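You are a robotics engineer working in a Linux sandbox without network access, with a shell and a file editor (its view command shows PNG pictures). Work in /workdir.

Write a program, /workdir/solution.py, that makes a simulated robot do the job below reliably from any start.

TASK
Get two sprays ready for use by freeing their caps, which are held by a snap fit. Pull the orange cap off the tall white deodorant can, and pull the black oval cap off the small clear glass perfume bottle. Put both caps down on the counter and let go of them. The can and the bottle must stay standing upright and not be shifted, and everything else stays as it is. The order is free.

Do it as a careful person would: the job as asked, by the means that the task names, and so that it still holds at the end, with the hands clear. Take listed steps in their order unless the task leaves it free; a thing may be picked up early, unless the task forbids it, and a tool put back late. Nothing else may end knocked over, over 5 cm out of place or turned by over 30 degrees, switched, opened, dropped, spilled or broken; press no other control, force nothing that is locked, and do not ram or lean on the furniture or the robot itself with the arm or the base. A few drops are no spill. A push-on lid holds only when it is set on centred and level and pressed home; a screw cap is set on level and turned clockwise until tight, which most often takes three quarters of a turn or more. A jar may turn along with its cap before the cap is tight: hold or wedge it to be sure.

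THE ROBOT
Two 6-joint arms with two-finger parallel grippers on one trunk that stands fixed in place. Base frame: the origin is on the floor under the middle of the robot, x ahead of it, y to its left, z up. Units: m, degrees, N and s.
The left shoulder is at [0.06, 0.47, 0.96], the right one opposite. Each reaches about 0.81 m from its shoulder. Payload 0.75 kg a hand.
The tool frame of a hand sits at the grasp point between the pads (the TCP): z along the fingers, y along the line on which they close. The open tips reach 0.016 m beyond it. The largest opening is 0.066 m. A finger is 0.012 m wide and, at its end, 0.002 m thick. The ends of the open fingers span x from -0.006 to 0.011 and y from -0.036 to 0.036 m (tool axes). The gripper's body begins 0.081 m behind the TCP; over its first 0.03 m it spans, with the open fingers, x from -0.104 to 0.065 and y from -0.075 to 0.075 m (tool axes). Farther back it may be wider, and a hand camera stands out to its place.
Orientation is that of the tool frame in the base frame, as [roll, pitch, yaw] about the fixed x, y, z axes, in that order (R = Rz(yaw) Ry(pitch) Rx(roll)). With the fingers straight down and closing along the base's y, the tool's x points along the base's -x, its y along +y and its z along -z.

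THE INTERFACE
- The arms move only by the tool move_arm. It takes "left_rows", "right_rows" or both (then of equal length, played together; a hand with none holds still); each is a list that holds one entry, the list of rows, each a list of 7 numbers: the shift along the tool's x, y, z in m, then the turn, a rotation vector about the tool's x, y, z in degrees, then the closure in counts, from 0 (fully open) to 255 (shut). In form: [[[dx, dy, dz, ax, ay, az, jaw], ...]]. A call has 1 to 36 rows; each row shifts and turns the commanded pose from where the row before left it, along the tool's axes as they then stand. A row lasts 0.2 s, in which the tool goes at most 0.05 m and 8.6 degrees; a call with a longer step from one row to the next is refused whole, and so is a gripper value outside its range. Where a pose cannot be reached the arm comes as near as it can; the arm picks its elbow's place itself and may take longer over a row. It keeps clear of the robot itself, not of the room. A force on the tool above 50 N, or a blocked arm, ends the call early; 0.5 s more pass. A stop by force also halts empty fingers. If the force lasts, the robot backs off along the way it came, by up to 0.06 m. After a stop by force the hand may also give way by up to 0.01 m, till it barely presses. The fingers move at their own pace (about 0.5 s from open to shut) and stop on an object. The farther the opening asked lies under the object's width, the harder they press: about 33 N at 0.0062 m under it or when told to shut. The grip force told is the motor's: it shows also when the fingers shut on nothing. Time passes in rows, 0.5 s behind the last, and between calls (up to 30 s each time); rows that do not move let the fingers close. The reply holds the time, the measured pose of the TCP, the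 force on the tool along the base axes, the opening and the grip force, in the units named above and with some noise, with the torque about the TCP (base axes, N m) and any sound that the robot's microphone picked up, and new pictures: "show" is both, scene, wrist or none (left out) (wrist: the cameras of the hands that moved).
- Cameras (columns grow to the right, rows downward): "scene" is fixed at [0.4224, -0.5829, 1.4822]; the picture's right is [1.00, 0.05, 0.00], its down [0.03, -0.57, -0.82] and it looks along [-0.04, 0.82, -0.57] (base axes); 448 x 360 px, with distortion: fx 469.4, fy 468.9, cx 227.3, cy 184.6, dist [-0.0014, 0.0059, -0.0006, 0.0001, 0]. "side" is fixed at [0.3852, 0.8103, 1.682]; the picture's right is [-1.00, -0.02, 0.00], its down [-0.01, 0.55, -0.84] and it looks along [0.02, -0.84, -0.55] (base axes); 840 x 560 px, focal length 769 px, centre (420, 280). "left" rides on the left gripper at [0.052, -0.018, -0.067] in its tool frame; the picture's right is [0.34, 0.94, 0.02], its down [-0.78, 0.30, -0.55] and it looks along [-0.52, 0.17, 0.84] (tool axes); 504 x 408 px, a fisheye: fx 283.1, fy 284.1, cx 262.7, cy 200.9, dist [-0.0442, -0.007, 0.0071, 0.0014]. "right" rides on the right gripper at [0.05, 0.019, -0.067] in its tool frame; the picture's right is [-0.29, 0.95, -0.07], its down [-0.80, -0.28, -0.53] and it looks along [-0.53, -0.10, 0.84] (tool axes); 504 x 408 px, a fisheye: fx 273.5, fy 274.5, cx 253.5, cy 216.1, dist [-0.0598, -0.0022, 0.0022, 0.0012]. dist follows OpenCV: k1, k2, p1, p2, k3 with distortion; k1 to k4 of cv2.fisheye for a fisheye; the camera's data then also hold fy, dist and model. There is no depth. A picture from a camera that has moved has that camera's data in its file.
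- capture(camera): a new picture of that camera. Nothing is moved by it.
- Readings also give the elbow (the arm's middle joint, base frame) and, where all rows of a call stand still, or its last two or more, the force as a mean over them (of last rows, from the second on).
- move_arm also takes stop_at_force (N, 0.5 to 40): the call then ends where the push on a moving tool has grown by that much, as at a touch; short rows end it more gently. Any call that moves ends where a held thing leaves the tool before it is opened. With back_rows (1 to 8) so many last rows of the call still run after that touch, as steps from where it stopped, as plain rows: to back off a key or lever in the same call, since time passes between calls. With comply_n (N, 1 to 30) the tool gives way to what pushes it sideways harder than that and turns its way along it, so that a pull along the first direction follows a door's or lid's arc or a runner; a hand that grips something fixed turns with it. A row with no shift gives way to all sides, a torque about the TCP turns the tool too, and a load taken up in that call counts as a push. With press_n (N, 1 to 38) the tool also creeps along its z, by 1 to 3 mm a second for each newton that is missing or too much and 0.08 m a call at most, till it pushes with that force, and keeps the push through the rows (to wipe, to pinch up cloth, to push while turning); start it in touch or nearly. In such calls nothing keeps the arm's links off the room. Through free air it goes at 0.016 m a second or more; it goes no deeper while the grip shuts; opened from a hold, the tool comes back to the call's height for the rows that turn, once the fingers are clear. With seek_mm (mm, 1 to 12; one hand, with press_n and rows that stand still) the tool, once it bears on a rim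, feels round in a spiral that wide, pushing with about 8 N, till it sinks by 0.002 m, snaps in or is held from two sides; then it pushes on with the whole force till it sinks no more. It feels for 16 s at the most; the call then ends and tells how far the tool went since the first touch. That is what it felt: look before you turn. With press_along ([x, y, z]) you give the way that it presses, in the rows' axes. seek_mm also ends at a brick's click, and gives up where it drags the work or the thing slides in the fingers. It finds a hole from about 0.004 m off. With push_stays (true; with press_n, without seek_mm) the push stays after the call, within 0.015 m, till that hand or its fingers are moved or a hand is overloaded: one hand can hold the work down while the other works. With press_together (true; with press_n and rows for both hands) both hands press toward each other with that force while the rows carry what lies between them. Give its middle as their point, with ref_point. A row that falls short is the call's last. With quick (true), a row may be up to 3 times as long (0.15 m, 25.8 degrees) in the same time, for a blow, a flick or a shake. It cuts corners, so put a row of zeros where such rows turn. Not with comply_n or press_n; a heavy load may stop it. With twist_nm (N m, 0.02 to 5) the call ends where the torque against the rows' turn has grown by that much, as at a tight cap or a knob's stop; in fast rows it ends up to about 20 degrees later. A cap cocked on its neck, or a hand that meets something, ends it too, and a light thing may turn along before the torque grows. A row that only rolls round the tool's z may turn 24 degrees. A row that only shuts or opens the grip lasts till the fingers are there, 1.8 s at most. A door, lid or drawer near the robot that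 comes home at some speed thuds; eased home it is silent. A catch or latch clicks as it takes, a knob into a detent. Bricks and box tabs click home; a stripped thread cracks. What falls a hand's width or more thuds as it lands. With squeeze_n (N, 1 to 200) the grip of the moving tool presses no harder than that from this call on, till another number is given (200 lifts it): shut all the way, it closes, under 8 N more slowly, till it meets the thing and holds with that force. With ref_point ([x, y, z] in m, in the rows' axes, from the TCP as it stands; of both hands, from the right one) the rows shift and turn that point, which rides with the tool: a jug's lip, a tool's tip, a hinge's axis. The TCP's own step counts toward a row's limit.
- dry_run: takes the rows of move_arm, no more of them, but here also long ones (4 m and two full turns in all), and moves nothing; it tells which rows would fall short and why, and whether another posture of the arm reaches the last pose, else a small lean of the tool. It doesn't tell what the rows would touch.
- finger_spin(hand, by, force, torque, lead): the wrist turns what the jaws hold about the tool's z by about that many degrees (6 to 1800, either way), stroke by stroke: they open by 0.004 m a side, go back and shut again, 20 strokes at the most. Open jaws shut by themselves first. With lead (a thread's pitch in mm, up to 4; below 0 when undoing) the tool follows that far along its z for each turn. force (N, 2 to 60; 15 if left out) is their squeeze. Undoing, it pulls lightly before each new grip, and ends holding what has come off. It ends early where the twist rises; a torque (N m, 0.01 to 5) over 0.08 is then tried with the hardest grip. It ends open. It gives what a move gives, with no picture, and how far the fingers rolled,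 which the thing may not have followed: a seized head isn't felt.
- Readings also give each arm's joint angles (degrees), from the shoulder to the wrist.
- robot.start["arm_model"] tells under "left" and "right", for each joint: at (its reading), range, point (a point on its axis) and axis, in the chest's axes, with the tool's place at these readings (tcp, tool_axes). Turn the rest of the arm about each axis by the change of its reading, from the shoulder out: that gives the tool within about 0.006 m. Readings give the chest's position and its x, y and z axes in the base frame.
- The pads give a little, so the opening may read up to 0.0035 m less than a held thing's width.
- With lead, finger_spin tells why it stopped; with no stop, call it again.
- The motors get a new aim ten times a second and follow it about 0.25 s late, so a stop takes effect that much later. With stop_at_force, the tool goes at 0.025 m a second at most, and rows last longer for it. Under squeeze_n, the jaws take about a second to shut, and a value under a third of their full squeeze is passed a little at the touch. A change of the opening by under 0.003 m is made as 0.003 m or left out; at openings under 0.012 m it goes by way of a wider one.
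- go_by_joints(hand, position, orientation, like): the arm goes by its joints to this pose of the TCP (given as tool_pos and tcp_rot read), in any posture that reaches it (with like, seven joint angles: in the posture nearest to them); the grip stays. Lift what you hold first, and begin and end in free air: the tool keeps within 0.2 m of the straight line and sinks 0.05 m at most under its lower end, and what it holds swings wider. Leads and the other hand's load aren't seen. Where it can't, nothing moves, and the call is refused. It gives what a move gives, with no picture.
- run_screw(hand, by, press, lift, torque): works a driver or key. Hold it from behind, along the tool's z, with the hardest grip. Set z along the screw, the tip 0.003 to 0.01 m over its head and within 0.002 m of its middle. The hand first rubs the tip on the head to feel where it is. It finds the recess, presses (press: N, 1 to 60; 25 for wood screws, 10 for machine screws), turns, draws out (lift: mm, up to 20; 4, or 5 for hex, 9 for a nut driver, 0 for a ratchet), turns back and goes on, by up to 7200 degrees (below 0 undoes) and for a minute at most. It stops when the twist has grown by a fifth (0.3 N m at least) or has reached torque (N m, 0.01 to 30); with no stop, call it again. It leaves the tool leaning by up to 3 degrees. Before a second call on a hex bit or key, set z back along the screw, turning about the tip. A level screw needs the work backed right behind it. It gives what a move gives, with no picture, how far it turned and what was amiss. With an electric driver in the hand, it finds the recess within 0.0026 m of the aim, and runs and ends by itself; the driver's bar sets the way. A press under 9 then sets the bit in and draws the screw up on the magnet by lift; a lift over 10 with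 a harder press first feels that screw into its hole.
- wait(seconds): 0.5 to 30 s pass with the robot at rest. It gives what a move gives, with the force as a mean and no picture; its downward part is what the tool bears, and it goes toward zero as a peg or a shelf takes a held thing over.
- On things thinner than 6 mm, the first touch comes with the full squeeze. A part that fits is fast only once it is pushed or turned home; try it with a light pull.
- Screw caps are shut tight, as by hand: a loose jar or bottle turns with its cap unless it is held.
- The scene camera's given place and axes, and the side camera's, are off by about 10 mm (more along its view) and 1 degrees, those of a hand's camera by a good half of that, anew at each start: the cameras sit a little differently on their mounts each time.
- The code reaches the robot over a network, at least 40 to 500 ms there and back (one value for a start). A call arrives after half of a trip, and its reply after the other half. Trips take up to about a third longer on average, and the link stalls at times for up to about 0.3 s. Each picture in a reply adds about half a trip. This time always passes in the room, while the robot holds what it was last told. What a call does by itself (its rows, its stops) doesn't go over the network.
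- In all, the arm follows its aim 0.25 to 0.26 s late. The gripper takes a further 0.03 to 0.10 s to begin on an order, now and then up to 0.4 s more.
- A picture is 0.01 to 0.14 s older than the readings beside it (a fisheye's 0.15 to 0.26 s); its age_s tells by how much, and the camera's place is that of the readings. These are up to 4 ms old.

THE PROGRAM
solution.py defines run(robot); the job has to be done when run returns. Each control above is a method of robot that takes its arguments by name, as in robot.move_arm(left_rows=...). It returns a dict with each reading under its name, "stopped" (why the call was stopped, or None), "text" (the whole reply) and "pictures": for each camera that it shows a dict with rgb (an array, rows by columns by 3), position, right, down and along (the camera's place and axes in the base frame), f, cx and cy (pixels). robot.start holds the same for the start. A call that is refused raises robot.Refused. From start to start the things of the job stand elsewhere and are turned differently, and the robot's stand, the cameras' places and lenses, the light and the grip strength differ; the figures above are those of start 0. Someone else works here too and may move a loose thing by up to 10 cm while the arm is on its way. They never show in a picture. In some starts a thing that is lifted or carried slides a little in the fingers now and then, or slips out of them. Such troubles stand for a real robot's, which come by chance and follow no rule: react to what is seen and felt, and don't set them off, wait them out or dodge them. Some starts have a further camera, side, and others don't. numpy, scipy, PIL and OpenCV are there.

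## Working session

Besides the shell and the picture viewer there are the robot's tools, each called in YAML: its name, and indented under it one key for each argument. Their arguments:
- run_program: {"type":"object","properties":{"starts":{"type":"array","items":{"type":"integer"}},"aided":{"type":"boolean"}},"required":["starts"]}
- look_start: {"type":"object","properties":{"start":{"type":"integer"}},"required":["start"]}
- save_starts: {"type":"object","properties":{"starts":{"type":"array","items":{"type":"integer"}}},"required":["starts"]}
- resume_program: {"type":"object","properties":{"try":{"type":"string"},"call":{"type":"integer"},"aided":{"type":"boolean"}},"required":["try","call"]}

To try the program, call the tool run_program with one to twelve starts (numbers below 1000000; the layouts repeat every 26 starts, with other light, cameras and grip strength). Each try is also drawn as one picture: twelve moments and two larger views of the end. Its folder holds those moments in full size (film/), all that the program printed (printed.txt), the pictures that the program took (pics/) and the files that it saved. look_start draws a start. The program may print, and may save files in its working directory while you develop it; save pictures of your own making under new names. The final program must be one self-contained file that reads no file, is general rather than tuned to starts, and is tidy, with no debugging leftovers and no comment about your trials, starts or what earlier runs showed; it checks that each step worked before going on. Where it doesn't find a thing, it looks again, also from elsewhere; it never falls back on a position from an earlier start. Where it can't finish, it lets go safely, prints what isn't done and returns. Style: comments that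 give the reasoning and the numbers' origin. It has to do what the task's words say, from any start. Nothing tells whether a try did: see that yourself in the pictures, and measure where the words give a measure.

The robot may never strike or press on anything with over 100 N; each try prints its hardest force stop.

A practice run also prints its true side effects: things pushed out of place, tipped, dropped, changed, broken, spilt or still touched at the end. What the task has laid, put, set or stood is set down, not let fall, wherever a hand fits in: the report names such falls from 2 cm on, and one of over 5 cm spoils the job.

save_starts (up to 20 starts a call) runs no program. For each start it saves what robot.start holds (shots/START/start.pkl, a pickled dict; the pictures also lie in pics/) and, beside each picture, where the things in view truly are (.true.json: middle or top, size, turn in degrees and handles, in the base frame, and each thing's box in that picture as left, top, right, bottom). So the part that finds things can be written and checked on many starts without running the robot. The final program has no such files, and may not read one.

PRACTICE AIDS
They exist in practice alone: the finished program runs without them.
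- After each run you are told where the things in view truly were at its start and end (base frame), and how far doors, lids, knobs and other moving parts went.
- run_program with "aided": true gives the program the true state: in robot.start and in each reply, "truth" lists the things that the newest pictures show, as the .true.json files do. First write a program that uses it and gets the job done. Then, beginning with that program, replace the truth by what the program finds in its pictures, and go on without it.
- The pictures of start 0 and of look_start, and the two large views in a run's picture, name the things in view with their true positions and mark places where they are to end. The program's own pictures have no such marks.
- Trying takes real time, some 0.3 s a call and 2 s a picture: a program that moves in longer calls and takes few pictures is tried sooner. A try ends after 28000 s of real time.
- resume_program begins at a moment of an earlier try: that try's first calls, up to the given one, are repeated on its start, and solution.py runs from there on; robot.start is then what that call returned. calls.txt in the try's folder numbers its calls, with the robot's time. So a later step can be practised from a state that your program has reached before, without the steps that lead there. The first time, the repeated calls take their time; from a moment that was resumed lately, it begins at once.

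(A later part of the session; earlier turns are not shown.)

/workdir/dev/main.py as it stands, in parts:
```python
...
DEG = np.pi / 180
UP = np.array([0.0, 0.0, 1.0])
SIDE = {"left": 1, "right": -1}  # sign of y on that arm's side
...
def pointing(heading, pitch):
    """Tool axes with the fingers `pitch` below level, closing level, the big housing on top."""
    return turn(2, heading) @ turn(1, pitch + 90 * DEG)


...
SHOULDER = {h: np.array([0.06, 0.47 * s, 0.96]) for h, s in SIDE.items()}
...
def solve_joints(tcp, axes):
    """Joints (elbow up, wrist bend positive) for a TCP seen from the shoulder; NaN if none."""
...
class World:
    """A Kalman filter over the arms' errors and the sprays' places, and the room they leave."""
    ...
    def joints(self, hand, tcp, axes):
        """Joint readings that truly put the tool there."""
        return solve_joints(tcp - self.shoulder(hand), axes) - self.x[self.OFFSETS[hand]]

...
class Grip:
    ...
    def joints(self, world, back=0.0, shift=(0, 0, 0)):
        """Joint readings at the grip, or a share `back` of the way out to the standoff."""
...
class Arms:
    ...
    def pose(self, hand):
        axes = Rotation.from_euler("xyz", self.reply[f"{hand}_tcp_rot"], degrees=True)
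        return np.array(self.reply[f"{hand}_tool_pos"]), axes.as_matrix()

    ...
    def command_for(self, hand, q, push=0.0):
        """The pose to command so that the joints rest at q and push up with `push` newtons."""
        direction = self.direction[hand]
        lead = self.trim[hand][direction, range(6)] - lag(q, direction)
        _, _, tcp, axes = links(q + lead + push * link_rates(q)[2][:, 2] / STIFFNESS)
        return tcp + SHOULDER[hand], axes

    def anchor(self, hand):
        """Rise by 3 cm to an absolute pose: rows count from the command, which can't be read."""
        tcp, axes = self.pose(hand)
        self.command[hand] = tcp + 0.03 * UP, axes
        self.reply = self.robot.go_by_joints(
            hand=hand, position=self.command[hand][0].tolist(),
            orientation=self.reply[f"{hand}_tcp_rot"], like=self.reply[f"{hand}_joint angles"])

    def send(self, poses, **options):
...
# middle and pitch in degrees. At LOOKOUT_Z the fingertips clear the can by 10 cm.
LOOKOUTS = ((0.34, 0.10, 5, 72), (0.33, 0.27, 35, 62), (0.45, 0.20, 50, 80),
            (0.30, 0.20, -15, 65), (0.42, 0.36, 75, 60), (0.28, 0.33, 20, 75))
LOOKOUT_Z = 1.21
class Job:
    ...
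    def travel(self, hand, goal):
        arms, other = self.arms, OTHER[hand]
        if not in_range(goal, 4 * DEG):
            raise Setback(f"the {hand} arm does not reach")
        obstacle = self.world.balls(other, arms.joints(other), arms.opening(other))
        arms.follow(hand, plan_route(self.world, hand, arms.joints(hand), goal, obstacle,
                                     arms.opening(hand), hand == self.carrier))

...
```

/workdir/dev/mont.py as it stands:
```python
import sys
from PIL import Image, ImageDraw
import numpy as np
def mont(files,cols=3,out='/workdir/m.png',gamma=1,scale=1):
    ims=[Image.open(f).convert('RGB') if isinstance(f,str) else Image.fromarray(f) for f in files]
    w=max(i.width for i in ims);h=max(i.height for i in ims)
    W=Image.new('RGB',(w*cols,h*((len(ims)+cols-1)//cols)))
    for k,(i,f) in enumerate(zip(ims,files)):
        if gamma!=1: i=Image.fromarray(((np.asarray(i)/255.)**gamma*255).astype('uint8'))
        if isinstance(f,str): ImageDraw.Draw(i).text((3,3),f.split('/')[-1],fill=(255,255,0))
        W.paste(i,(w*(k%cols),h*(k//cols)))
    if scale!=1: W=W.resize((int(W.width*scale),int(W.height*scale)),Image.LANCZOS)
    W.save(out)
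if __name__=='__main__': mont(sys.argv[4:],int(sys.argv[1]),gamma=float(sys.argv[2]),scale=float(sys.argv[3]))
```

```bash
cd /workdir/dev && sed -n 860,1400p main.py; cat wrap.py build.sh testplan.py
```

```text
class Job:
    def __init__(self, robot):
        self.robot = robot
        self.arms = Arms(robot)
        self.world = World()
        self.carrier = None  # the hand that has a cap
        self.engaged = {}  # hand: the grip whose spray is between its fingers, and its shift

    # -- looking

    def view(self, camera):
        """A new picture; that of a hand also refines the calibration of its arm."""
        view = View(self.robot.capture(camera=camera)["pictures"][camera])
        if camera in SIDE:
            world, opening = self.world, self.arms.opening(camera)
            view.hand, view.joints = camera, self.arms.joints(camera)
            if opening > FULL_OPENING - 0.0005 and world.mount[camera][2] < 0.9:
                world.mount[camera] = max(world.mount[camera], fit_mount(view, *self.arms.pose(camera)),
                                          key=lambda mount: mount[2])
            world.see_room(view)
            tcp, axes = world.tool(camera, view.joints)
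            finger = np.vstack([*FINGER_EDGES, [-0.03, 0.042, -0.07], [0.025, 0.07, -0.05]])
            finger[:, 1] -= (FULL_OPENING - opening) / 2
            for side in (1, -1):
                view.hide(tcp + finger * [1, side, 1] @ axes.T)
        return view

    def survey(self):
        """Find the capped sprays: where the sightings from several sides agree best."""
        world = self.world
        sightings = {spray: [] for spray in SPRAYS if spray not in world.bare}
        views, agreed = [], {}
        for number in range(len(LOOKOUTS)):
            for hand in SIDE:
                self.go_to_lookout(hand, number)
            cameras = self.robot.start["pictures"] if number % 2 else SIDE
            for view in map(self.view, cameras):
                views.append(view)
                for spray, found in sightings.items():
                    # The box spans all of the counter that the arms can work on.
                    middle = np.array([0.5, 0, world.counter + spray.cap_middle])
                    found += [s for s in find_caps(view, spray, middle, np.array([0.25, 0.5, 0.04]), 3)
                              if s.match > 0.6]
            agreed = {spray: self.agreeing(found) for spray, found in sightings.items()}
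            if number and all(agreed.values()):
                break
        for spray, group in agreed.items():
            if group:
                world.relocate(spray, group[0])
                for sighting in group:
                    world.see_cap(spray, sighting)
        if world.located:
            world.map_counter(views)
        return [spray for spray, group in agreed.items() if group]

    @staticmethod
    def agreeing(sightings):
        """The hand cameras' part of the strongest group of sightings at one place."""
        groups = [[t for t in sightings if norm(t.middle - s.middle) < 0.04] for s in sightings]
        groups = [g for g in groups if len({id(s.view) for s in g}) > 1]
        best = max(groups, key=lambda g: sum(s.match - 0.55 for s in g), default=[])
        close = sorted((s for s in best if s.view.hand), key=lambda s: -s.match)
        return close if close and close[0].match > 0.72 else []

    def sight(self, hand, spray):
        """Look at the cap from close by; False if it doesn't show. Raises if it was moved."""
        world, view = self.world, self.view(hand)
        expected = world.foot(spray) + spray.cap_middle * UP
        for span, count, enough in ((0.025, 1, 0.6), (0.14, 3, 0.8)):
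            found = find_caps(view, spray, expected, np.array([span, span, 0.025]), count)
            if found and found[0].match > enough and world.see_cap(spray, found[0]):
                return True
            if found and found[0].match > 0.8:
                world.relocate(spray, found[0])
                world.see_cap(spray, found[0])
                raise Setback(f"the {spray.name} is no longer where it was")
        return False

    # -- going places

    def travel(self, hand, goal):
        arms, other = self.arms, OTHER[hand]
        if not in_range(goal, 4 * DEG):
            raise Setback(f"the {hand} arm does not reach")
        obstacle = self.world.balls(other, arms.joints(other), arms.opening(other))
        arms.follow(hand, plan_route(self.world, hand, arms.joints(hand), goal, obstacle,
                                     arms.opening(hand), hand == self.carrier))

    def go_to_lookout(self, hand, number=1):
        x, y, heading, pitch = LOOKOUTS[number]
        self.travel(hand, self.world.joints(hand, np.array([x, y * SIDE[hand], LOOKOUT_Z]),
                                            pointing(-heading * SIDE[hand] * DEG, pitch * DEG)))

    def slide(self, grip, start, end, shift):
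        """Move slowly along a grip's line of approach, between two shares of the standoff."""
        way = [grip.joints(self.world, back, shift) for back in np.linspace(start, end, 5)[1:]]
        if not in_range(np.array(way), 4 * DEG).all():
            raise Setback(f"the {grip.hand} arm does not reach")
        self.arms.follow(grip.hand, way, pace=0.012)
        return way[-1]

    def line_up(self, grip, shift):
        """Bring the open hand before the spray and sight the cap from two distances."""
        self.travel(grip.hand, grip.joints(self.world, 1, shift))
        if not self.sight(grip.hand, grip.spray):
            raise Setback(f"the {grip.hand} hand does not see the cap of the {grip.spray.name}")
        self.slide(grip, 1, 0.7, shift)
        self.sight(grip.hand, grip.spray)

    def take(self, grip, start, shift, widths):
        """Go in, shut the fingers, and check by their opening what they hold."""
        arms, hand = self.arms, grip.hand
        self.engaged[hand] = grip, shift
        goal = self.slide(grip, start, 0, shift)
        if arms.settle(hand, goal, (0.003, 0.001, 0.003)) > 3:
            raise Setback(f"the {hand} hand does not get to its place at the {grip.spray.name}")
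        arms.set_jaw(hand, SHUT, squeeze_n=7)  # under 8 N the fingers close slowly
        arms.set_jaw(hand, SHUT, squeeze_n=200)
        # The pads give by up to 3.5 mm.
        if not widths[0] - 0.005 < arms.opening(hand) < widths[1] + 0.0015:
            raise Setback(f"the {hand} hand shut to {arms.opening(hand)} m at the {grip.spray.name}")

    def let_go(self, hand):
        """Open by a hair first, so that nothing is flung, then wide."""
        ajar = (self.arms.opening(hand) + 0.006) / FULL_OPENING
        self.arms.set_jaw(hand, int(SHUT * max(0, 1 - ajar)))
        self.arms.set_jaw(hand, OPEN)

    def withdraw(self, hand):
        grip, shift = self.engaged.pop(hand)
        self.let_go(hand)
        self.slide(grip, 0, 1, shift)

    # -- the steps

    def choose(self, spray):
        """Grips for both hands, and the shift that the spray needs to be within both reaches."""
        far = max(SIDE, key=lambda h: norm(self.world.foot(spray) - SHOULDER[h]))
        toward = self.world.heading(far, self.world.foot(spray)) + np.pi
        for distance in np.arange(0, 0.101, 0.01):
            for angle in (0, 50, -50, 100, -100) if distance else (0,):
                shift = distance * turn(2, toward + angle * DEG)[:, 0]
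                plan = plan_grips(self.world, spray, shift)
                if plan:
                    return plan[1], plan[2], shift
        raise Setback(f"the two hands find no room at the {spray.name}")

    def pull(self, holder, puller):
        """Pull harder step by step, while the holder bears down alike, till the cap comes."""
        arms = self.arms
        gripped = {h: arms.joints(h) for h in SIDE}
        start = {h: arms.pose(h)[0] for h in SIDE}
        # Only the pulling shoulder is to move. All else rests mid-way in its friction.
        arms.direction = {holder: np.zeros(6, int), puller: np.array([0, -1, 0, 0, 0, 0])}
        for force in range(0, 31, 3):  # snap fits take up to about 20 N
            arms.send({holder: [arms.command_for(holder, gripped[holder], -force - 2)],
                       puller: [arms.command_for(puller, gripped[puller], force)]})
            rise = {h: (arms.pose(h)[0] - start[h])[2] for h in SIDE}
            if rise[puller] - rise[holder] > 0.012:  # the caps overlap their sprays by 7 to 10 mm
                break
        else:
            raise Setback("the cap does not come off")
        lifted = gripped[puller] - [0, LIFT / norm(start[puller] - SHOULDER[puller]), 0, 0, 0, 0]
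        arms.send({holder: [arms.command_for(holder, gripped[holder], -2)],
                   puller: [arms.command_for(puller, lifted)]})

    def put_down(self, grip):
        """Set the cap on the nearest bare patch of counter that leaves room for the hand."""
        world, arms, hand, spray = self.world, self.arms, grip.hand, grip.spray
        # Under 40 degrees of pitch the hand's camera would meet the counter. The squat cap
        # rights itself from that lean; the slim one would topple, so it is laid on its side.
        lying = spray.oval and grip.pitch < 34 * DEG
        pitch = 90 * DEG if lying else max(grip.pitch, 38 * DEG)
        height = 0.017 if lying else spray.pull_height - spray.cap_middle + spray.cap_half_height
        spots = grid(world.MAP_X[::3], world.MAP_Y[::3], [world.counter + height])
        axes = pointing(world.heading(hand, spots), np.full(len(spots), pitch))
        q = world.joints(hand, spots, axes)
        usable = in_range(q) & in_range(world.joints(hand, spots + 0.04 * UP, axes))
        spots, axes, q = spots[usable], axes[usable], q[usable]
        balls, other = world.balls(hand, q), world.balls(OTHER[hand], arms.joints(OTHER[hand]))
        cost = (3 * norm(spots - world.foot(spray))
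                + 3 * crowding(world.on_map(world.free, spots), 0.09, 0.03)
                + 3 * crowding(np.minimum(world.gap(*balls), ball_gap(balls, other)), 0.06, 0.02)
                + crowding(q[:, 2], 50 * DEG, CROOK))
        for waiting in world.located - world.bare:
            cost += 3 * crowding(norm(spots - world.foot(waiting)), 0.2, 0)
        if not np.isfinite(cost).any():
            raise Setback("no bare patch of counter is in reach")
        spot, axes = spots[cost.argmin()], axes[cost.argmin()]
        self.travel(hand, world.joints(hand, spot + 0.04 * UP, axes))
        arms.follow(hand, [world.joints(hand, spot + 0.012 * UP, axes)], pace=0.008)
        # The force reading is too rough for a touch: the counter is where the hand stops sinking.
        above = arms.pose(hand)[0][2] - 0.012
        for rest in np.arange(0.008, -0.02, -0.003):
            arms.send({hand: [arms.command_for(hand, world.joints(hand, spot + rest * UP, axes))]})
            if arms.pose(hand)[0][2] - above - rest > 0.003:
                break
        self.let_go(hand)
        self.carrier = None
        arms.follow(hand, [world.joints(hand, spot - 0.03 * axes[:, 2] + 0.04 * UP, axes)], pace=0.012)
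        world.laid[spray] = spot

    def uncap(self, spray):
        hold, pull, shift = self.choose(spray)
        still = np.zeros(3)
        # The puller takes its bearings first: later the dark holder stands behind the cap.
        self.go_to_lookout(hold.hand)
        self.line_up(pull, shift)
        self.go_to_lookout(pull.hand)
        self.line_up(hold, still)
        self.take(hold, 0.7, still, spray.body_widths)
        self.travel(pull.hand, pull.joints(self.world, 1, shift))
        self.take(pull, 1, shift, spray.cap_widths)
        self.pull(hold.hand, pull.hand)
        del self.engaged[pull.hand]
        self.carrier = pull.hand
        self.world.bare.add(spray)
        self.put_down(pull)
        self.go_to_lookout(pull.hand)
        self.withdraw(hold.hand)
        self.go_to_lookout(hold.hand)

    def run(self):
        for hand in SIDE:
            view = View(self.robot.start["pictures"][hand])
            self.world.mount[hand] = fit_mount(view, *self.arms.pose(hand))
        for hand in SIDE:
            self.arms.anchor(hand)
        for spray in self.survey():
            self.uncap(spray)


def run(robot):
    Job(robot).run()


# ---- development wrapper
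import pickle, time, traceback
np.set_printoptions(precision=1, suppress=True, linewidth=200)
class _Rec:
    def __init__(s, robot):
        s._r = robot; s.start = robot.start; s.Refused = robot.Refused; s.log = [("start", {}, robot.start)]; s.T = {}
    def __getattr__(s, name):
        def f(**kw):
            r = getattr(s._r, name)(**kw); s.log.append((name, kw, r))
            for t in r.get("truth", []): s.T[t["name"]] = t
            extra = [l for l in r["text"].split("\n") if not l.startswith(("left", "right", "chest", "clock", "picture"))]
            if extra and name != "capture": _say("   !!", len(s.log) - 1, " | ".join(extra)[:400])
            return r
        return f
_out = open("dbg.txt", "w")
def _say(*a): print(*a, file=_out, flush=True)
def _tr(job, spray):
    n = ("small perfume bottle", "black perfume cap") if spray.oval else ("deodorant can", "deodorant cap")
    return [(t["centre"], t.get("yaw"), t.get("tilt")) for t in (job.robot.T.get(k) for k in n) if t]
def _hook(cls, name, after):
    f = getattr(cls, name)
    def g(self, *a, **k):
        t = time.process_time()
        try: r = f(self, *a, **k)
        except Setback as e:
            _say("  setback in", name, e); raise
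        after(self, r, time.process_time() - t, *a); return r
    setattr(cls, name, g)
def _g(g): return f"{g.hand} head {g.heading/DEG:.0f} pitch {g.pitch/DEG:.0f} h {g.height} short {g.short} dip {g.dip/DEG:.0f}"
def _n(o): return f"#{len(o.robot.log)-1}"
_hook(Job, "choose", lambda s, r, t, sp, *a: _say(_n(s), "choose", sp.name, "hold", _g(r[0]), "| pull", _g(r[1]), "shift", r[2] * 1e3, f"{t:.1f}s"))
_hook(Job, "survey", lambda s, r, t, *a: _say(_n(s), "survey", [(x.name, s.world.foot(x) * 1e3, round(s.world.yaw(x) / DEG)) for x in r], "mount", [round(float(m[2]), 2) for m in s.world.mount.values()], "off", s.world.x[:12] / DEG, s.world.x[12:18] * 1e3, f"{t:.1f}s"))
_hook(World, "see_cap", lambda s, r, t, sp, g: _say("    cap", sp.name[:4], g.view.hand, f"match {g.match:.2f}", "seen", g.middle * 1e3, f"{g.yaw/DEG%180:.0f}", "ok" if r else "REJECTED", "->", s.foot(sp) * 1e3, f"{s.yaw(sp)/DEG%180:.0f}"))
_hook(Job, "sight", lambda s, r, t, h, sp, *a: r or _say(_n(s), "sight FAILED", h))
_hook(Arms, "settle", lambda s, r, t, h, g, w: _say(_n(s), "settle", h, f"{r:.2f}", (links(s.joints(h))[2] - links(g)[2]) * 1e3, rotvec(links(s.joints(h))[3] @ links(g)[3].T) / DEG, "q", s.joints(h) / DEG, s.reply[h + "_force"]))
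_hook(Job, "slide", lambda s, r, t, g, a, b, *c: b or _say(_n(s), "slid", g.hand, (links(s.arms.joints(g.hand))[2] - links(r)[2]) * 1e3))
_hook(Job, "take", lambda s, r, t, g, *a: _say(_n(s), "took", g.hand, s.arms.opening(g.hand), s.arms.reply[g.hand + "_grip_force"], _tr(s, g.spray)))
_hook(Job, "put_down", lambda s, r, t, g, *a: _say(_n(s), "put", s.world.laid.get(g.spray, np.zeros(3)) * 1e3, _tr(s, g.spray)))
_hook(Job, "let_go", lambda s, r, t, h, *a: _say(_n(s), "let go", h, "height", round((s.world.tool(h, s.arms.joints(h))[0][2] - s.world.counter) * 1e3, 1)))
_pull = Job.pull
def _p(s, *a):
    n = len(s.robot.log); p0 = {h: s.arms.pose(h)[0] for h in SIDE}
    try: return _pull(s, *a)
    finally:
        for k, (_, _, r) in enumerate(s.robot.log[n:]):
            if "left_force" in r: _say("    pull", n + k, *[f"{h[0]} {(np.array(r[h+'_tool_pos'])-p0[h])*1e3} F{np.array(r[h+'_force']).round()} {r[h+'_opening']}" for h in SIDE])
Job.pull = _p
_run = run
def run(robot):
    rec = _Rec(robot)
    try: _run(rec)
    except Exception:
        _say(traceback.format_exc()); print(traceback.format_exc()[-600:])
    finally:
        F = [(round(float(norm(np.array(r[h + "_force"])))), k) for k, (_, _, r) in enumerate(rec.log) for h in SIDE if h + "_force" in r]
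        _say("max force read", max(F), "cpu", round(time.process_time()))
        pickle.dump(rec.log, open("log.pkl", "wb"))
cd /workdir/dev; if [ "$1" = final ]; then cp main.py ../solution.py; else cat main.py wrap.py $2 > ../solution.py; fi
from main import *
import cam,pickle,time,sys
def g(g): return f"{g.hand[0]} hd {(g.heading/DEG+180)%360-180:.0f} p {g.pitch/DEG:.0f} h {g.height} s {g.short} d {g.dip/DEG:.0f}"
class R: pass
for s in map(int,sys.argv[1:]) if sys.argv[1:] else range(26):
    T=cam.truth(s); r=R(); r.start=pickle.load(open(f'../shots/{s}/start.pkl','rb')); j=Job(r); w=j.world
    for h in SIDE: w.mount[h]=fit_mount(View(r.start['pictures'][h]),*j.arms.pose(h))
    for sp,n in ((CAN,'deodorant can'),(BOTTLE,'small perfume bottle')):
        w.x[w.PLACE[sp]]=*T[n]['centre'][:2],T[n]['yaw']*DEG; w.located.add(sp); w.x[w.COUNTER]=T[n]['foot_top_z'][0]
    o=[]
    for sp in SPRAYS:
        t=time.time()
        try:
            a,b,sh=j.choose(sp); A=w.balls(a.hand,a.joints(w,0,sh)); B=w.balls(b.hand,b.joints(w,0,sh))
            o.append(f"{g(a)} / {g(b)} sh {norm(sh):.2f} gaps {w.gap(*A,sp)*1e3:.0f} {w.gap(*B,sp)*1e3:.0f} {ball_gap(A,B)*1e3:.0f} {time.time()-t:.0f}s")
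        except Setback as e: o.append(str(e))
        w.bare.add(sp)
    print(s,' || '.join(o))
```

```bash
cd /workdir/dev && sh build.sh dev && ls ../runs && timeout 500 python3 testplan.py 0 1 4 5 6
```

```text
003_start0
004_start0
005_start0
005_start4
006_start0
007_start0
008_start14
008_start17
008_start21
008_start5
0 r hd -180 p 30 h 0.033 s -0.002 d 0 / l hd 47 p 40 h 0.078 s 0.007 d 0 sh 0.00 gaps 34 14 4 0s || l hd -105 p 8 h 0.085 s -0.002 d 0 / r hd 45 p 48 h 0.201 s -0.002 d 0 sh 0.00 gaps 38 50 37 2s
1 r hd -180 p 30 h 0.033 s 0.003 d 0 / l hd 25 p 24 h 0.078 s 0.003 d 12 sh 0.00 gaps 38 33 6 0s || l hd -131 p 8 h 0.085 s -0.002 d 0 / r hd 57 p 52 h 0.201 s -0.002 d 0 sh 0.00 gaps 38 50 51 3s
4 r hd -180 p 30 h 0.033 s 0.003 d 0 / l hd 26 p 44 h 0.078 s -0.002 d 0 sh 0.00 gaps 38 23 4 0s || l hd -128 p 8 h 0.085 s -0.002 d 0 / r hd 59 p 48 h 0.201 s -0.002 d 0 sh 0.00 gaps 38 45 51 2s
5 r hd -180 p 30 h 0.033 s -0.002 d 0 / l hd 21 p 16 h 0.078 s 0.003 d 12 sh 0.00 gaps 34 48 5 0s || r hd 93 p 8 h 0.07 s -0.002 d 0 / l hd -39 p 60 h 0.201 s -0.002 d 0 sh 0.00 gaps 38 50 32 2s
6 r hd -180 p 26 h 0.033 s -0.002 d 0 / l hd 2 p 8 h 0.078 s -0.002 d 0 sh 0.00 gaps 35 33 7 0s || l hd -132 p 8 h 0.085 s -0.002 d 0 / r hd 63 p 56 h 0.201 s -0.002 d 0 sh 0.00 gaps 38 35 47 2s
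```

run_program:
  starts: [0,4]
  aided: true

```text
start 0: the program ran to its end; ended at 0 s after 1 calls; force stops 0; side effects: none; picture: runs/009_start0/film.png
truly, at the start (base frame, m): deodorant can middle [0.528, -0.005, 0.957], turned -147.0 degrees; small perfume bottle middle [0.504, -0.12, 0.894], turned -80.0 degrees; deodorant cap middle [0.528, -0.005, 1.06], turned -147.0 degrees; black perfume cap middle [0.504, -0.12, 0.941], turned -80.0 degrees
truly, at the end (base frame, m): deodorant can middle [0.528, -0.005, 0.957], turned -147.0 degrees; small perfume bottle middle [0.504, -0.12, 0.894], turned -80.0 degrees; deodorant cap middle [0.528, -0.005, 1.06], turned -147.0 degrees; black perfume cap middle [0.504, -0.12, 0.941], turned -80.0 degrees
d][0].tolist(),
        ^^^^^^^^^^^^^^^^^^^^^^^^^^^^^^^^^^^^^^^^^^^^^^^^^^^
        orientation=self.reply[f"{hand}_tcp_rot"], like=self.reply[f"{hand}_joint angles"])
        ^^^^^^^^^^^^^^^^^^^^^^^^^^^^^^^^^^^^^^^^^^^^^^^^^^^^^^^^^^^^^^^^^^^^^^^^^^^^^^^^^^^
  File "solution.py", line 1104, in f
    r = getattr(s._r, name)(**kw); s.log.append((name, kw, r))
           ~~~~~~~~~~~~^^
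Refused: it found no way there; nothing moved

start 4: the program ran to its end; ended at 2 s after 2 calls; force stops 0; side effects: none; picture: runs/009_start4/film.png
truly, at the start (base frame, m): deodorant can middle [0.396, 0.1, 0.95], turned 1.0 degrees; small perfume bottle middle [0.467, -0.119, 0.887], turned -77.0 degrees; deodorant cap middle [0.396, 0.1, 1.052], turned 1.0 degrees; black perfume cap middle [0.467, -0.119, 0.934], turned -77.0 degrees; hairbrush middle [0.646, -0.067, 0.875], turned -93.0 degrees
truly, at the end (base frame, m): deodorant can middle [0.396, 0.1, 0.95], turned 1.0 degrees; small perfume bottle middle [0.467, -0.119, 0.887], turned -77.0 degrees; deodorant cap middle [0.396, 0.1, 1.052], turned 1.0 degrees; black perfume cap middle [0.467, -0.119, 0.934], turned -77.0 degrees
, number)
    ~~~~~~~~~~~~~~~~~~^^^^^^^^^^^^^^
  File "solution.py", line 950, in go_to_lookout
    self.travel(hand, self.world.joints(hand, np.array([x, y * SIDE[hand], LOOKOUT_Z]),
    ~~~~~~~~~~~^^^^^^^^^^^^^^^^^^^^^^^^^^^^^^^^^^^^^^^^^^^^^^^^^^^^^^^^^^^^^^^^^^^^^^^^
                                        pointing(-heading * SIDE[hand] * DEG, pitch * DEG)))
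                                        ^^^^^^^^^^^^^^^^^^^^^^^^^^^^^^^^^^^^^^^^^^^^^^^^^^^^
  File "solution.py", line 943, in travel
    raise Setback(f"the {hand} arm does not reach")
<run_path>.Setback: the left arm does not reach
```

```bash
cd /workdir/dev && grep -n "go_by_joints" -B3 -A3 exp_common.py | head -40; python3 -c "
from main import *
import pickle
np.set_printoptions(precision=1,suppress=True)
w=World()
for z in (1.21,1.18):
  for x,y,h,p in LOOKOUTS:
    print(z,x,y,h,p,w.joints('left',np.array([x,y,z]),pointing(-h*DEG,p*DEG))/DEG)
for s in range(0,26,2):
    st=pickle.load(open(f'../shots/{s}/start.pkl','rb'))
    print(s,st['left_tool_pos'],st['left_tcp_rot'],st['left_joint angles'],st['right_tool_pos'],st['right_joint angles'])
print([j['range'] for j in st['arm_model']['left']['joints']] if 'joints' in st['arm_model']['left'] else st['arm_model']['left'])
"
```

```text
23-        return s.goq(tag,{h:ik(h,*T[h],s.qc[h]) for h in T},**kw)
24-    def save(s): pickle.dump(s.LOG,open('log.pkl','wb'))
25-    def sync(s,h,p,R):
26:        s.r=s.robot.go_by_joints(hand=h,position=[float(v) for v in p],orientation=[float(v) for v in Rot.from_matrix(R).as_euler('xyz',degrees=True)])
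27-        s.cmd[h]=(p,R); s.qc[h]=ik(h,p,R,joints(s.r,h)); s.LOG.append(('sync',dict(s.qc),s.r))
28-        print('sync',h,s.r['clock'],s.r['stopped'],np.degrees(joints(s.r,h)-s.qc[h]))
29-    def settle(s,tag,T,it=3,show='none'):
1.21 0.34 0.1 5 72 [-59.1   nan   nan   nan   nan   nan]
1.21 0.33 0.27 35 62 [-37.1 -17.2  83.2   1.   86.   -1.9]
1.21 0.45 0.2 50 80 [-33.5   nan   nan   nan   nan   nan]
1.21 0.3 0.2 -15 65 [-61.5   0.6  63.4  25.6 108.  -66.7]
1.21 0.42 0.36 75 60 [ -2.3   0.3  65.5 -29.3 102.7  63.2]
1.21 0.28 0.33 20 75 [-35.5 -21.4  83.1   4.1 103.7 -14. ]
1.18 0.34 0.1 5 72 [-59.1  22.   37.   15.4 109.5 -47.4]
1.18 0.33 0.27 35 62 [-37.1 -19.3  91.1   1.   80.2  -2. ]
1.18 0.45 0.2 50 80 [-33.5   nan   nan   nan   nan   nan]
1.18 0.3 0.2 -15 65 [-61.5  -2.   72.7  24.8 101.9 -69.7]
1.18 0.42 0.36 75 60 [ -2.3  -2.1  74.4 -28.7  96.9  66.4]
1.18 0.28 0.33 20 75 [-35.5 -23.8  91.4   4.   97.9 -14.5]
0 [0.2758, 0.0924, 1.1577] [179.3, -0.3, 180.0] [60.3, 24.0, 0.0, 36.5, 0.0, 120.3, 60.2] [0.2542, -0.1405, 1.1576] [59.4, 9.1, 0.0, 59.3, 0.2, 112.4, 59.4]
2 [0.2795, 0.0799, 1.1529] [179.4, -0.5, 179.9] [60.6, 28.2, 0.0, 30.4, 0.2, 122.2, 60.5] [0.28, -0.2175, 1.1535] [48.9, -1.5, 0.0, 73.6, 0.1, 108.6, 49.0]
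4 [0.2599, 0.1291, 1.1505] [179.4, -0.4, 180.0] [59.6, 11.4, 0.0, 57.5, 0.1, 111.9, 59.5] [0.3081, -0.1752, 1.151] [49.9, 9.1, 0.0, 60.7, 0.1, 110.9, 49.9]
6 [0.2571, 0.1353, 1.15] [179.4, -0.3, -179.9] [59.5, 9.8, 0.0, 59.9, 0.0, 111.1, 59.5] [0.2768, -0.0891, 1.1494] [60.4, 23.8, 0.0, 38.7, 0.0, 118.4, 60.3]
8 [0.3005, 0.4694, 1.1618] [179.9, -0.5, -180.0] [0.2, -19.0, 0.0, 89.8, -0.1, 109.7, 0.1] [0.2678, -0.2332, 1.1652] [48.8, -4.7, 0.0, 75.0, -0.1, 110.3, 48.8]
10 [0.2997, 0.4695, 1.1577] [179.9, -0.5, -179.9] [0.2, -19.4, 0.0, 91.0, -0.1, 108.9, 0.2] [0.3115, -0.1692, 1.1559] [50.1, 11.0, 0.0, 57.0, 0.1, 112.5, 50.1]
12 [0.2827, 0.214, 1.1632] [179.5, -0.5, -180.0] [49.0, 0.0, 0.0, 69.9, 0.1, 110.7, 48.9] [0.2997, -0.4701, 1.1574] [-0.1, -19.3, 0.0, 91.0, 0.1, 108.9, 0.2]
14 [0.2677, 0.6414, 1.1444] [-179.0, -1.2, 180.0] [-39.5, -13.9, 0.0, 88.8, 0.0, 106.8, -39.5] [0.256, -0.1359, 1.1506] [59.6, 9.6, 0.0, 60.0, 0.0, 111.2, 59.4]
16 [0.3003, 0.47, 1.1578] [179.9, -0.4, -179.9] [0.1, -19.3, 0.0, 90.9, -0.2, 108.8, 0.2] [0.2661, -0.1153, 1.1612] [59.8, 16.7, 0.0, 47.5, 0.1, 116.6, 59.8]
18 [0.3004, 0.4695, 1.1588] [179.9, -0.2, -179.9] [0.2, -19.4, 0.0, 90.7, -0.1, 108.9, 0.2] [0.2662, -0.116, 1.1618] [59.7, 16.6, 0.0, 47.5, 0.1, 116.7, 59.7]
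20 [0.3001, 0.4707, 1.1577] [179.9, -0.5, -179.9] [-0.1, -19.2, 0.0, 90.9, -0.1, 108.9, 0.0] [0.3092, -0.2826, 1.1617] [37.0, -5.7, 0.0, 76.8, -0.1, 109.3, 36.9]
22 [0.3, 0.4695, 1.1577] [180.0, -0.3, -179.9] [0.1, -19.4, 0.0, 91.0, 0.0, 108.8, 0.2] [0.2544, -0.1397, 1.1549] [59.5, 8.9, 0.0, 60.1, 0.0, 111.6, 59.5]
24 [0.2557, 0.655, 1.157] [-179.0, -1.1, -180.0] [-43.3, -13.3, 0.0, 85.7, 0.0, 109.2, -43.4] [0.2697, -0.107, 1.1642] [60.0, 19.6, 0.0, 42.2, 0.0, 118.8, 59.9]
{'at': [-43.34, -13.35, 0.0, 85.69, -0.04, 109.2, -43.4], 'range': [[-175.0, 175.0], [-104.0, 70.0], [0.0, 0.0], [2.0, 178.0], [-175.0, 175.0], [-105.0, 126.0], [-175.0, 175.0]], 'point': [[0.06, 0.47, -0.0481], [0.06, 0.47, 0.0], [0.06, 0.47, 0.0], [0.0518, 0.4622, 0.3056], [0.1904, 0.593, 0.3663], [0.2597, 0.6584, 0.3966], [0.2576, 0.6566, 0.2919]], 'axis': [[0.0, 0.0, -1.0], [-0.6864, 0.7273, 0.0], [0.0, 0.0, 0.0], [-0.6864, 0.7273, 0.0], [-0.693, -0.654, -0.3033], [-0.6865, 0.7271, 0.0006], [0.0199, 0.018, 0.9996]], 'slides': [False, False, False, False, False, False, False], 'tcp': [0.2558, 0.6548, 0.197], 'tool_axes': [[-0.9998, 0.0001, 0.0192], [-0.0002, 0.9998, -0.018], [-0.0192, -0.018, -0.9997]]}
```

```bash
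cd /workdir/dev && python3 - <<'E'
import re
s=open('main.py').read()
s=s.replace('''        """Rise by 3 cm to an absolute pose: rows count from the command, which can't be read."""
        tcp, axes = self.pose(hand)
        self.command[hand] = tcp + 0.03 * UP, axes
        self.reply = self.robot.go_by_joints(
            hand=hand, position=self.command[hand][0].tolist(),
            orientation=self.reply[f"{hand}_tcp_rot"], like=self.reply[f"{hand}_joint angles"])
''','''        """Lean back a little to an absolute pose: rows count from the command, which can't be read."""
        tcp, axes = self.command[hand] = self.command_for(hand, self.joints(hand) - [0, 3 * DEG, 0, 0, 0, 0])
        self.reply = self.robot.go_by_joints(
            hand=hand, position=tcp.tolist(), like=self.reply[f"{hand}_joint angles"],
            orientation=Rotation.from_matrix(axes).as_euler("xyz", degrees=True).tolist())
''')
s=s.replace('''LOOKOUTS = ((0.34, 0.10, 5, 72), (0.33, 0.27, 35, 62), (0.45, 0.20, 50, 80),''','''LOOKOUTS = ((0.33, 0.11, 10, 60), (0.33, 0.27, 35, 62), (0.43, 0.22, 55, 66),''')
s=s.replace('''        self.travel(hand, self.world.joints(hand, np.array([x, y * SIDE[hand], LOOKOUT_Z]),
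                                            pointing(-heading * SIDE[hand] * DEG, pitch * DEG)))''','''        self.travel(hand, solve_joints(np.array([x, y * SIDE[hand], LOOKOUT_Z]) - SHOULDER[hand],
                                       pointing(-heading * SIDE[hand] * DEG, pitch * DEG)))''')
open('main.py','w').write(s)
E
python3 -c "
from main import *
np.set_printoptions(precision=1,suppress=True)
w=World()
for x,y,h,p in LOOKOUTS:
    print(x,y,h,p,w.joints('left',np.array([x,y,LOOKOUT_Z]),pointing(-h*DEG,p*DEG))/DEG)
"; sh build.sh dev
```

```text
0.33 0.11 10 60 [-63.4  11.6  50.4  23.9  98.3 -45.7]
0.33 0.27 35 62 [-37.1 -17.2  83.2   1.   86.   -1.9]
0.43 0.22 55 66 [-29.6   9.9  50.7 -10.1  97.4  22.2]
0.3 0.2 -15 65 [-61.5   0.6  63.4  25.6 108.  -66.7]
0.42 0.36 75 60 [ -2.3   0.3  65.5 -29.3 102.7  63.2]
0.28 0.33 20 75 [-35.5 -21.4  83.1   4.1 103.7 -14. ]
```

run_program:
  starts: [0,4]
  aided: true

```text
start 0: the program ran to its end; ended at 41 s after 20 calls; force stops 0; side effects: none; picture: runs/010_start0/film.png
truly, at the start (base frame, m): deodorant can middle [0.528, -0.005, 0.957], turned -147.0 degrees; small perfume bottle middle [0.504, -0.12, 0.894], turned -80.0 degrees; deodorant cap middle [0.528, -0.005, 1.06], turned -147.0 degrees; black perfume cap middle [0.504, -0.12, 0.941], turned -80.0 degrees
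truly, at the end (base frame, m): deodorant can middle [0.528, -0.005, 0.957], turned -147.0 degrees; small perfume bottle middle [0.504, -0.12, 0.894], turned -80.0 degrees; black perfume cap middle [0.504, -0.12, 0.941], turned -80.0 degrees; hairbrush middle [0.636, -0.051, 0.883], turned -67.0 degrees; yellow sponge middle [0.653, -0.295, 0.876]; deodorant cap middle [0.528, -0.005, 1.06], turned -147.0 degrees; lid middle [0.753, -0.289, 0.911], turned -91.0 degrees; clay mask jar middle [0.753, -0.289, 0.887], turned -91.0 degrees; comb middle [0.763, -0.062, 0.865], turned -101.0 degrees; nail brush middle [0.676, 0.136, 0.88], turned -58.0 degrees; rinsing jug middle [0.746, -0.447, 0.928], turned -146.0 degrees; mirror light button middle [0.881, -0.362, 0.887], slid to -0.0 (shut 0.0, open 0.003); toothbrush button middle [0.914, -0.073, 0.973], slid to -0.0 (shut 0.0, open 0.002); charger cord middle [0.929, -0.2, 0.89]; electric toothbrush middle [0.928, -0.073, 0.957], turned -91.0 degrees; toothbrush charger middle [0.928, -0.073, 0.878], turned -91.0 degrees
truly, parts that move: toothbrush button slides from 0 (shut) to 2 (open) mm: -0 at the start, -0 to -0 on the way, -0 at the end; mirror light button slides from 0 (shut) to 3 (open) mm: -0 at the start, -0 to -0 on the way, -0 at the end
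~~~~~~~~^^
  File "solution.py", line 1088, in run
    self.uncap(spray)
    ~~~~~~~~~~^^^^^^^
  File "solution.py", line 1068, in uncap
    self.line_up(hold, still)
    ~~~~~~~~~~~~^^^^^^^^^^^^^
  File "solution.py", line 963, in line_up
    if not self.sight(grip.hand, grip.spray):
           ~~~~~~~~~~^^^^^^^^^^^^^^^^^^^^^^^
  File "solution.py", line 1118, in g
    try: r = f(self, *a, **k)
             ~^^^^^^^^^^^^^^^
  File "solution.py", line 934, in sight
    raise Setback(f"the {spray.name} is no longer where it was")
<run_path>.Setback: the perfume bottle is no longer where it was

start 4: the program ran to its end; ended at 141 s after 60 calls; force stops 0; side effects: none; picture: runs/010_start4/film.png
truly, at the start (base frame, m): deodorant can middle [0.396, 0.1, 0.95], turned 1.0 degrees; small perfume bottle middle [0.467, -0.119, 0.887], turned -77.0 degrees; deodorant cap middle [0.396, 0.1, 1.052], turned 1.0 degrees; black perfume cap middle [0.467, -0.119, 0.934], turned -77.0 degrees; hairbrush middle [0.646, -0.067, 0.875], turned -93.0 degrees
truly, at the end (base frame, m): deodorant can middle [0.396, 0.1, 0.95], turned 1.0 degrees; small perfume bottle middle [0.469, -0.12, 0.887], turned -78.0 degrees; deodorant cap middle [0.396, 0.1, 1.052], turned 1.0 degrees; black perfume cap middle [0.609, 0.072, 0.878], turned -59.0 degrees; nail brush middle [0.634, 0.191, 0.872], turned -132.0 degrees; small perfume button middle [0.469, -0.12, 0.925], slid to -0.0 (shut 0.0, open 0.003); hairbrush middle [0.646, -0.067, 0.875], turned -93.0 degrees; top vanity drawer middle [0.65, 0.272, 0.739], slid to 0.0 (shut 0.0, open 0.575); second vanity drawer middle [0.65, 0.272, 0.603], slid to 0.0 (shut 0.0, open 0.575); hair dryer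 middle [0.829, 0.172, 0.884], turned -155.0 degrees; comb middle [0.785, -0.103, 0.857], turned -88.0 degrees
truly, parts that move: left vanity cupboard door turns from 0 (shut) to 108 (open) degrees: 0 at the start, 0 to 0 on the way, 0 at the end; top vanity drawer slides from 0 (shut) to 575 (open) mm: 0 at the start, 0 to 0 on the way, 0 at the end; toothbrush button slides from 0 (shut) to 2 (open) mm: -0 at the start, -0 to -0 on the way, -0 at the end; second vanity drawer slides from 0 (shut) to 575 (open) mm: 0 at the start, 0 to 0 on the way, 0 at the end; small perfume button slides from 0 (shut) to 3 (open) mm: -0 at the start, -0 to -0 on the way, -0 at the end
Traceback (most recent call last):
  File "solution.py", line 1145, in run
    try: _run(rec)
         ~~~~^^^^^
  File "solution.py", line 1092, in run
    Job(robot).run()
    ~~~~~~~~~~~~~~^^
  File "solution.py", line 1088, in run
    self.uncap(spray)
    ~~~~~~~~~~^^^^^^^
  File "solution.py", line 1068, in uncap
    self.line_up(hold, still)
    ~~~~~~~~~~~~^^^^^^^^^^^^^
  File "solution.py", line 964, in line_up
    raise Setback(f"the {grip.hand} hand does not see the cap of the {grip.spray.name}")
<run_path>.Setback: the left hand does not see the cap of the deodorant can
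```

```bash
cd /workdir/runs; for r in 010_start0 010_start4; do grep -v "^  File\|^    [a-zA-Z~ ].*[(^~]$" $r/dbg.txt | cut -c1-260 | head -70; ls $r/pics; done
```

```text
    cap perf right match 0.98 seen [ 501.5 -116.4  940.4] 101 ok -> [ 501.3 -115.   862.7] 101
    cap perf left match 0.97 seen [ 521.2 -121.8  933.2] 104 ok -> [ 507.7 -122.   860.1] 103
    cap perf right match 0.96 seen [ 503.4 -116.3  939.4] 101 ok -> [ 507.9 -122.1  859.9] 102
    cap perf left match 0.95 seen [ 517.3 -129.4  933.4] 113 ok -> [ 508.5 -122.9  860.2] 103
    cap deod left match 0.90 seen [ 539.8   -2.6 1058.4] 0 ok -> [534.1  -6.7 861. ] 0
    cap deod right match 0.89 seen [ 525.7   -1.5 1058. ] 0 ok -> [532.8  -7.3 861.1] 0
    cap deod left match 0.88 seen [ 540.7   -3.  1057.7] 0 ok -> [533.1  -7.4 861.1] 0
#12 survey [('perfume bottle', array([ 507.9, -123.2,  861.1]), 103), ('deodorant can', array([533.1,  -7.4, 861.1]), 0)] mount [1.0, 0.98] off [-0.6 -0.3 -0.3  0.5 -1.2 -2.  -0.6 -0.1  0.  -0.   0.1 -1.3] [-1.   1.3  0.4  1.  -1.2 -0.4] 2.8s
#12 choose perfume bottle hold right head 0 pitch 26 h 0.033 short 0.007 dip 0 | pull left head -136 pitch 36 h 0.078 short 0.003 dip 0 shift [-0.  0.  0.] 0.1s
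    cap perf left match 0.95 seen [ 505.  -120.6  944.2] 99 ok -> [ 506.8 -121.7  862.9] 101
    cap perf left match 0.94 seen [ 506.  -120.7  941.3] 99 ok -> [ 506.4 -121.3  863.1] 101
    cap perf right match 0.86 seen [ 505.2 -121.1  943.4] 82 REJECTED -> [ 504.7 -122.3  863.2] 100
    cap perf right match 0.86 seen [ 505.2 -121.1  943.4] 82 ok -> [ 505.4 -121.3  863.8] 82
  setback in sight the perfume bottle is no longer where it was
Traceback (most recent call last):
<run_path>.Setback: the perfume bottle is no longer where it was

max force read (31, 16) cpu 4
000_left.json
000_left.png
000_right.json
000_right.png
000_scene.json
000_scene.png
000_side.json
000_side.png
006_left.json
006_left.png
007_right.json
007_right.png
011_scene.json
011_scene.png
012_right.json
012_right.png
013_left.json
013_left.png
014_side.json
014_side.png
018_left.json
018_left.png
020_left.json
020_left.png
025_right.json
025_right.png
    cap perf right match 0.98 seen [ 477.1 -133.2  930.2] 98 ok -> [ 475.2 -130.4  853.1] 98
    cap perf right match 0.98 seen [ 476.4 -138.7  930.8] 101 ok -> [ 476.6 -128.5  852.6] 101
    cap perf left match 0.97 seen [ 460.6 -123.1  935.7] 103 ok -> [ 469.7 -121.6  853.4] 103
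    cap perf left match 0.97 seen [ 459.3 -127.1  933. ] 125 ok -> [ 469.1 -120.6  853.8] 103
    cap deod right match 0.92 seen [ 416.4   96.1 1045.6] 0 ok -> [399.5 103.7 853.4] 0
    cap deod right match 0.92 seen [ 418.3   86.4 1051.9] 0 ok -> [400.1 102.4 854. ] 0
    cap deod right match 0.91 seen [ 418.2   86.3 1052. ] 0 ok -> [399.9 101.9 854.3] 0
    cap deod left match 0.90 seen [ 390.    97.8 1052.9] 0 ok -> [398.  102.7 854.7] 0
    cap deod left match 0.86 seen [ 395.8   97.1 1052.2] 0 ok -> [398.4 101.6 854.6] 0
    cap deod left match 0.85 seen [ 396.    97.1 1052. ] 0 ok -> [398.5 101.5 854.6] 0
    cap deod left match 0.83 seen [ 390.8   96.5 1051.9] 0 ok -> [398.4 101.6 854.6] 0
#12 survey [('perfume bottle', array([ 469.7, -119.2,  854.6]), 104), ('deodorant can', array([398.4, 101.6, 854.6]), 0)] mount [0.98, 0.95] off [ 0.4  0.1  0.2  0.7  0.8 -0.1  0.8  0.1 -0.2 -1.3 -1.3 -5.6] [ 1.2 -0.  -0.1 -1.  -0.1  0.2] 2.9s
#12 choose perfume bottle hold right head 0 pitch 30 h 0.033 short 0.003 dip 0 | pull left head -155 pitch 40 h 0.078 short -0.002 dip 0 shift [-0.  0.  0.] 0.1s
    cap perf left match 0.97 seen [ 469.3 -113.6  935. ] 103 ok -> [ 468.2 -116.9  856. ] 103
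    cap perf left match 0.94 seen [ 467.2 -115.2  934.1] 103 ok -> [ 467.8 -116.2  856.1] 103
    cap perf right match 0.89 seen [ 467.2 -114.4  934.9] 89 ok -> [ 466.7 -116.2  856.4] 101
    cap perf right match 0.85 seen [ 466.4 -117.2  932.9] 103 ok -> [ 466.4 -116.5  856.2] 101
#23 slid right [-0.3  0.2  1. ]
#23 settle right 0.38 [-0.3  0.2  1. ] [-0.1 -0.4 -0. ] q [  21.5   37.1   87.6   70.8   65.7 -111.5] [-14.6, -8.4, 3.6]
#25 took right 0.0217 24.8 [([0.468, -0.119, 0.887], -78.0, 0), ([0.468, -0.119, 0.934], -78.0, 0)]
#27 slid left [1.  1.  3.3]
#32 settle left 1.27 [1.3 0.4 1.8] [-0.1 -0.2 -0. ] q [-55.6  49.   49.9   1.6  29.5  -2.5] [8.4, -10.3, 12.6]
#34 took left 0.0159 24.4 [([0.469, -0.12, 0.887], -78.0, 0), ([0.469, -0.12, 0.934], -78.0, 0)]
   !! 36 heard: pop
    pull 35 l [-0.1  0.5  0.2] F[ -8.  14. -10.] 0.0159 r [-0.2  0.4  0.1] F[4. 3. 1.] 0.0217
    pull 36 l [ 0.3 -0.7  3.6] F[ 2. -2. -7.] 0.0159 r [ 0.  -0.1 -0.1] F[3. 1. 3.] 0.0217
    pull 37 l [ 1.8 -1.7 13.6] F[ 5. -8. -5.] 0.0159 r [ 0.9 -0.3 -0.4] F[2. 0. 6.] 0.0217
    pull 38 l [ 1.4 -1.4 43.3] F[ 18. -27.   0.] 0.0159 r [ 0.8 -0.2 -0.4] F[14.  4.  0.] 0.0217
#46 let go left height 17.1
#47 put [605.   75.  878.7] [([0.469, -0.12, 0.887], -78.0, 0), ([0.609, 0.072, 0.878], -59.0, 0)]
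#50 let go right height 35.7
#52 choose deodorant can hold left head -128 pitch 8 h 0.085 short -0.002 dip 0 | pull right head 60 pitch 48 h 0.201 short -0.002 dip 0 shift [-0. -0.  0.] 3.0s
    cap deod right match 0.93 seen [ 393.7  101.2 1055.1] 0 ok -> [395.5 101.7 855.8] 0
    cap deod right match 0.95 seen [ 395.2  101.3 1052.9] 0 ok -> [395.6 101.6 855.7] 0
#60 sight FAILED left
Traceback (most recent call last):
<run_path>.Setback: the left hand does not see the cap of the deodorant can

max force read (34, 27) cpu 9
000_left.json
000_left.png
000_right.json
000_right.png
000_scene.json
000_scene.png
000_side.json
000_side.png
006_left.json
006_left.png
007_right.json
007_right.png
011_scene.json
011_scene.png
012_right.json
012_right.png
013_left.json
013_left.png
014_side.json
014_side.png
018_left.json
018_left.png
020_left.json
020_left.png
025_right.json
025_right.png
027_right.json
027_right.png
073_right.json
073_right.png
075_right.json
075_right.png
079_left.json
079_left.png
```

View /workdir/runs/010_start4/film.png

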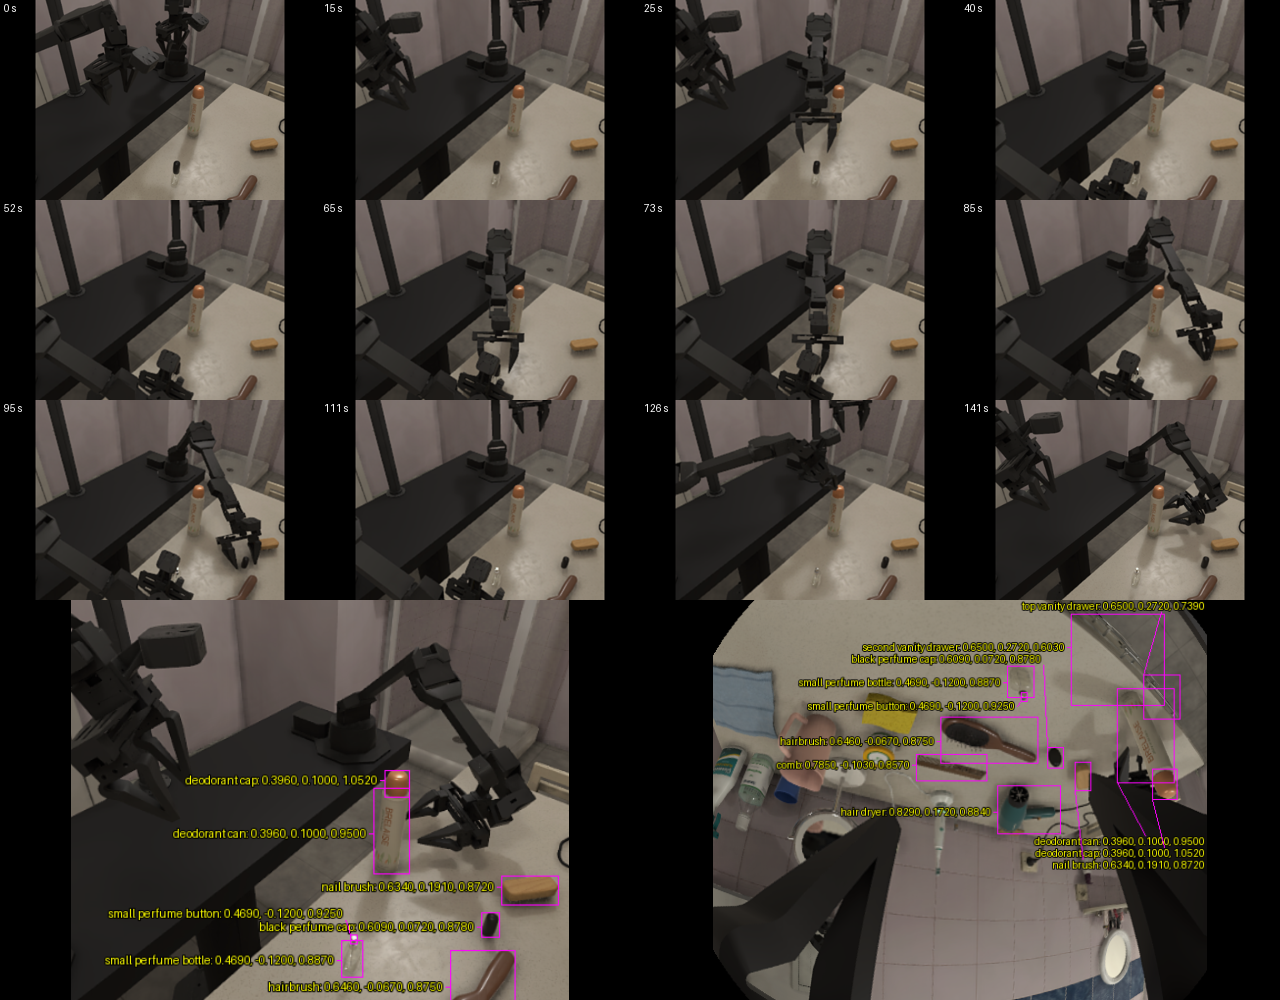

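```bash
cd /workdir/dev; python3 mont.py 3 0.7 1 ../runs/010_start4/pics/079_left.png ../runs/010_start4/pics/025_right.png ../runs/010_start4/pics/027_right.png ../runs/010_start0/pics/025_right.png ../runs/010_start4/pics/075_right.png ../runs/010_start4/pics/020_left.png
```

```text
(no output)
```

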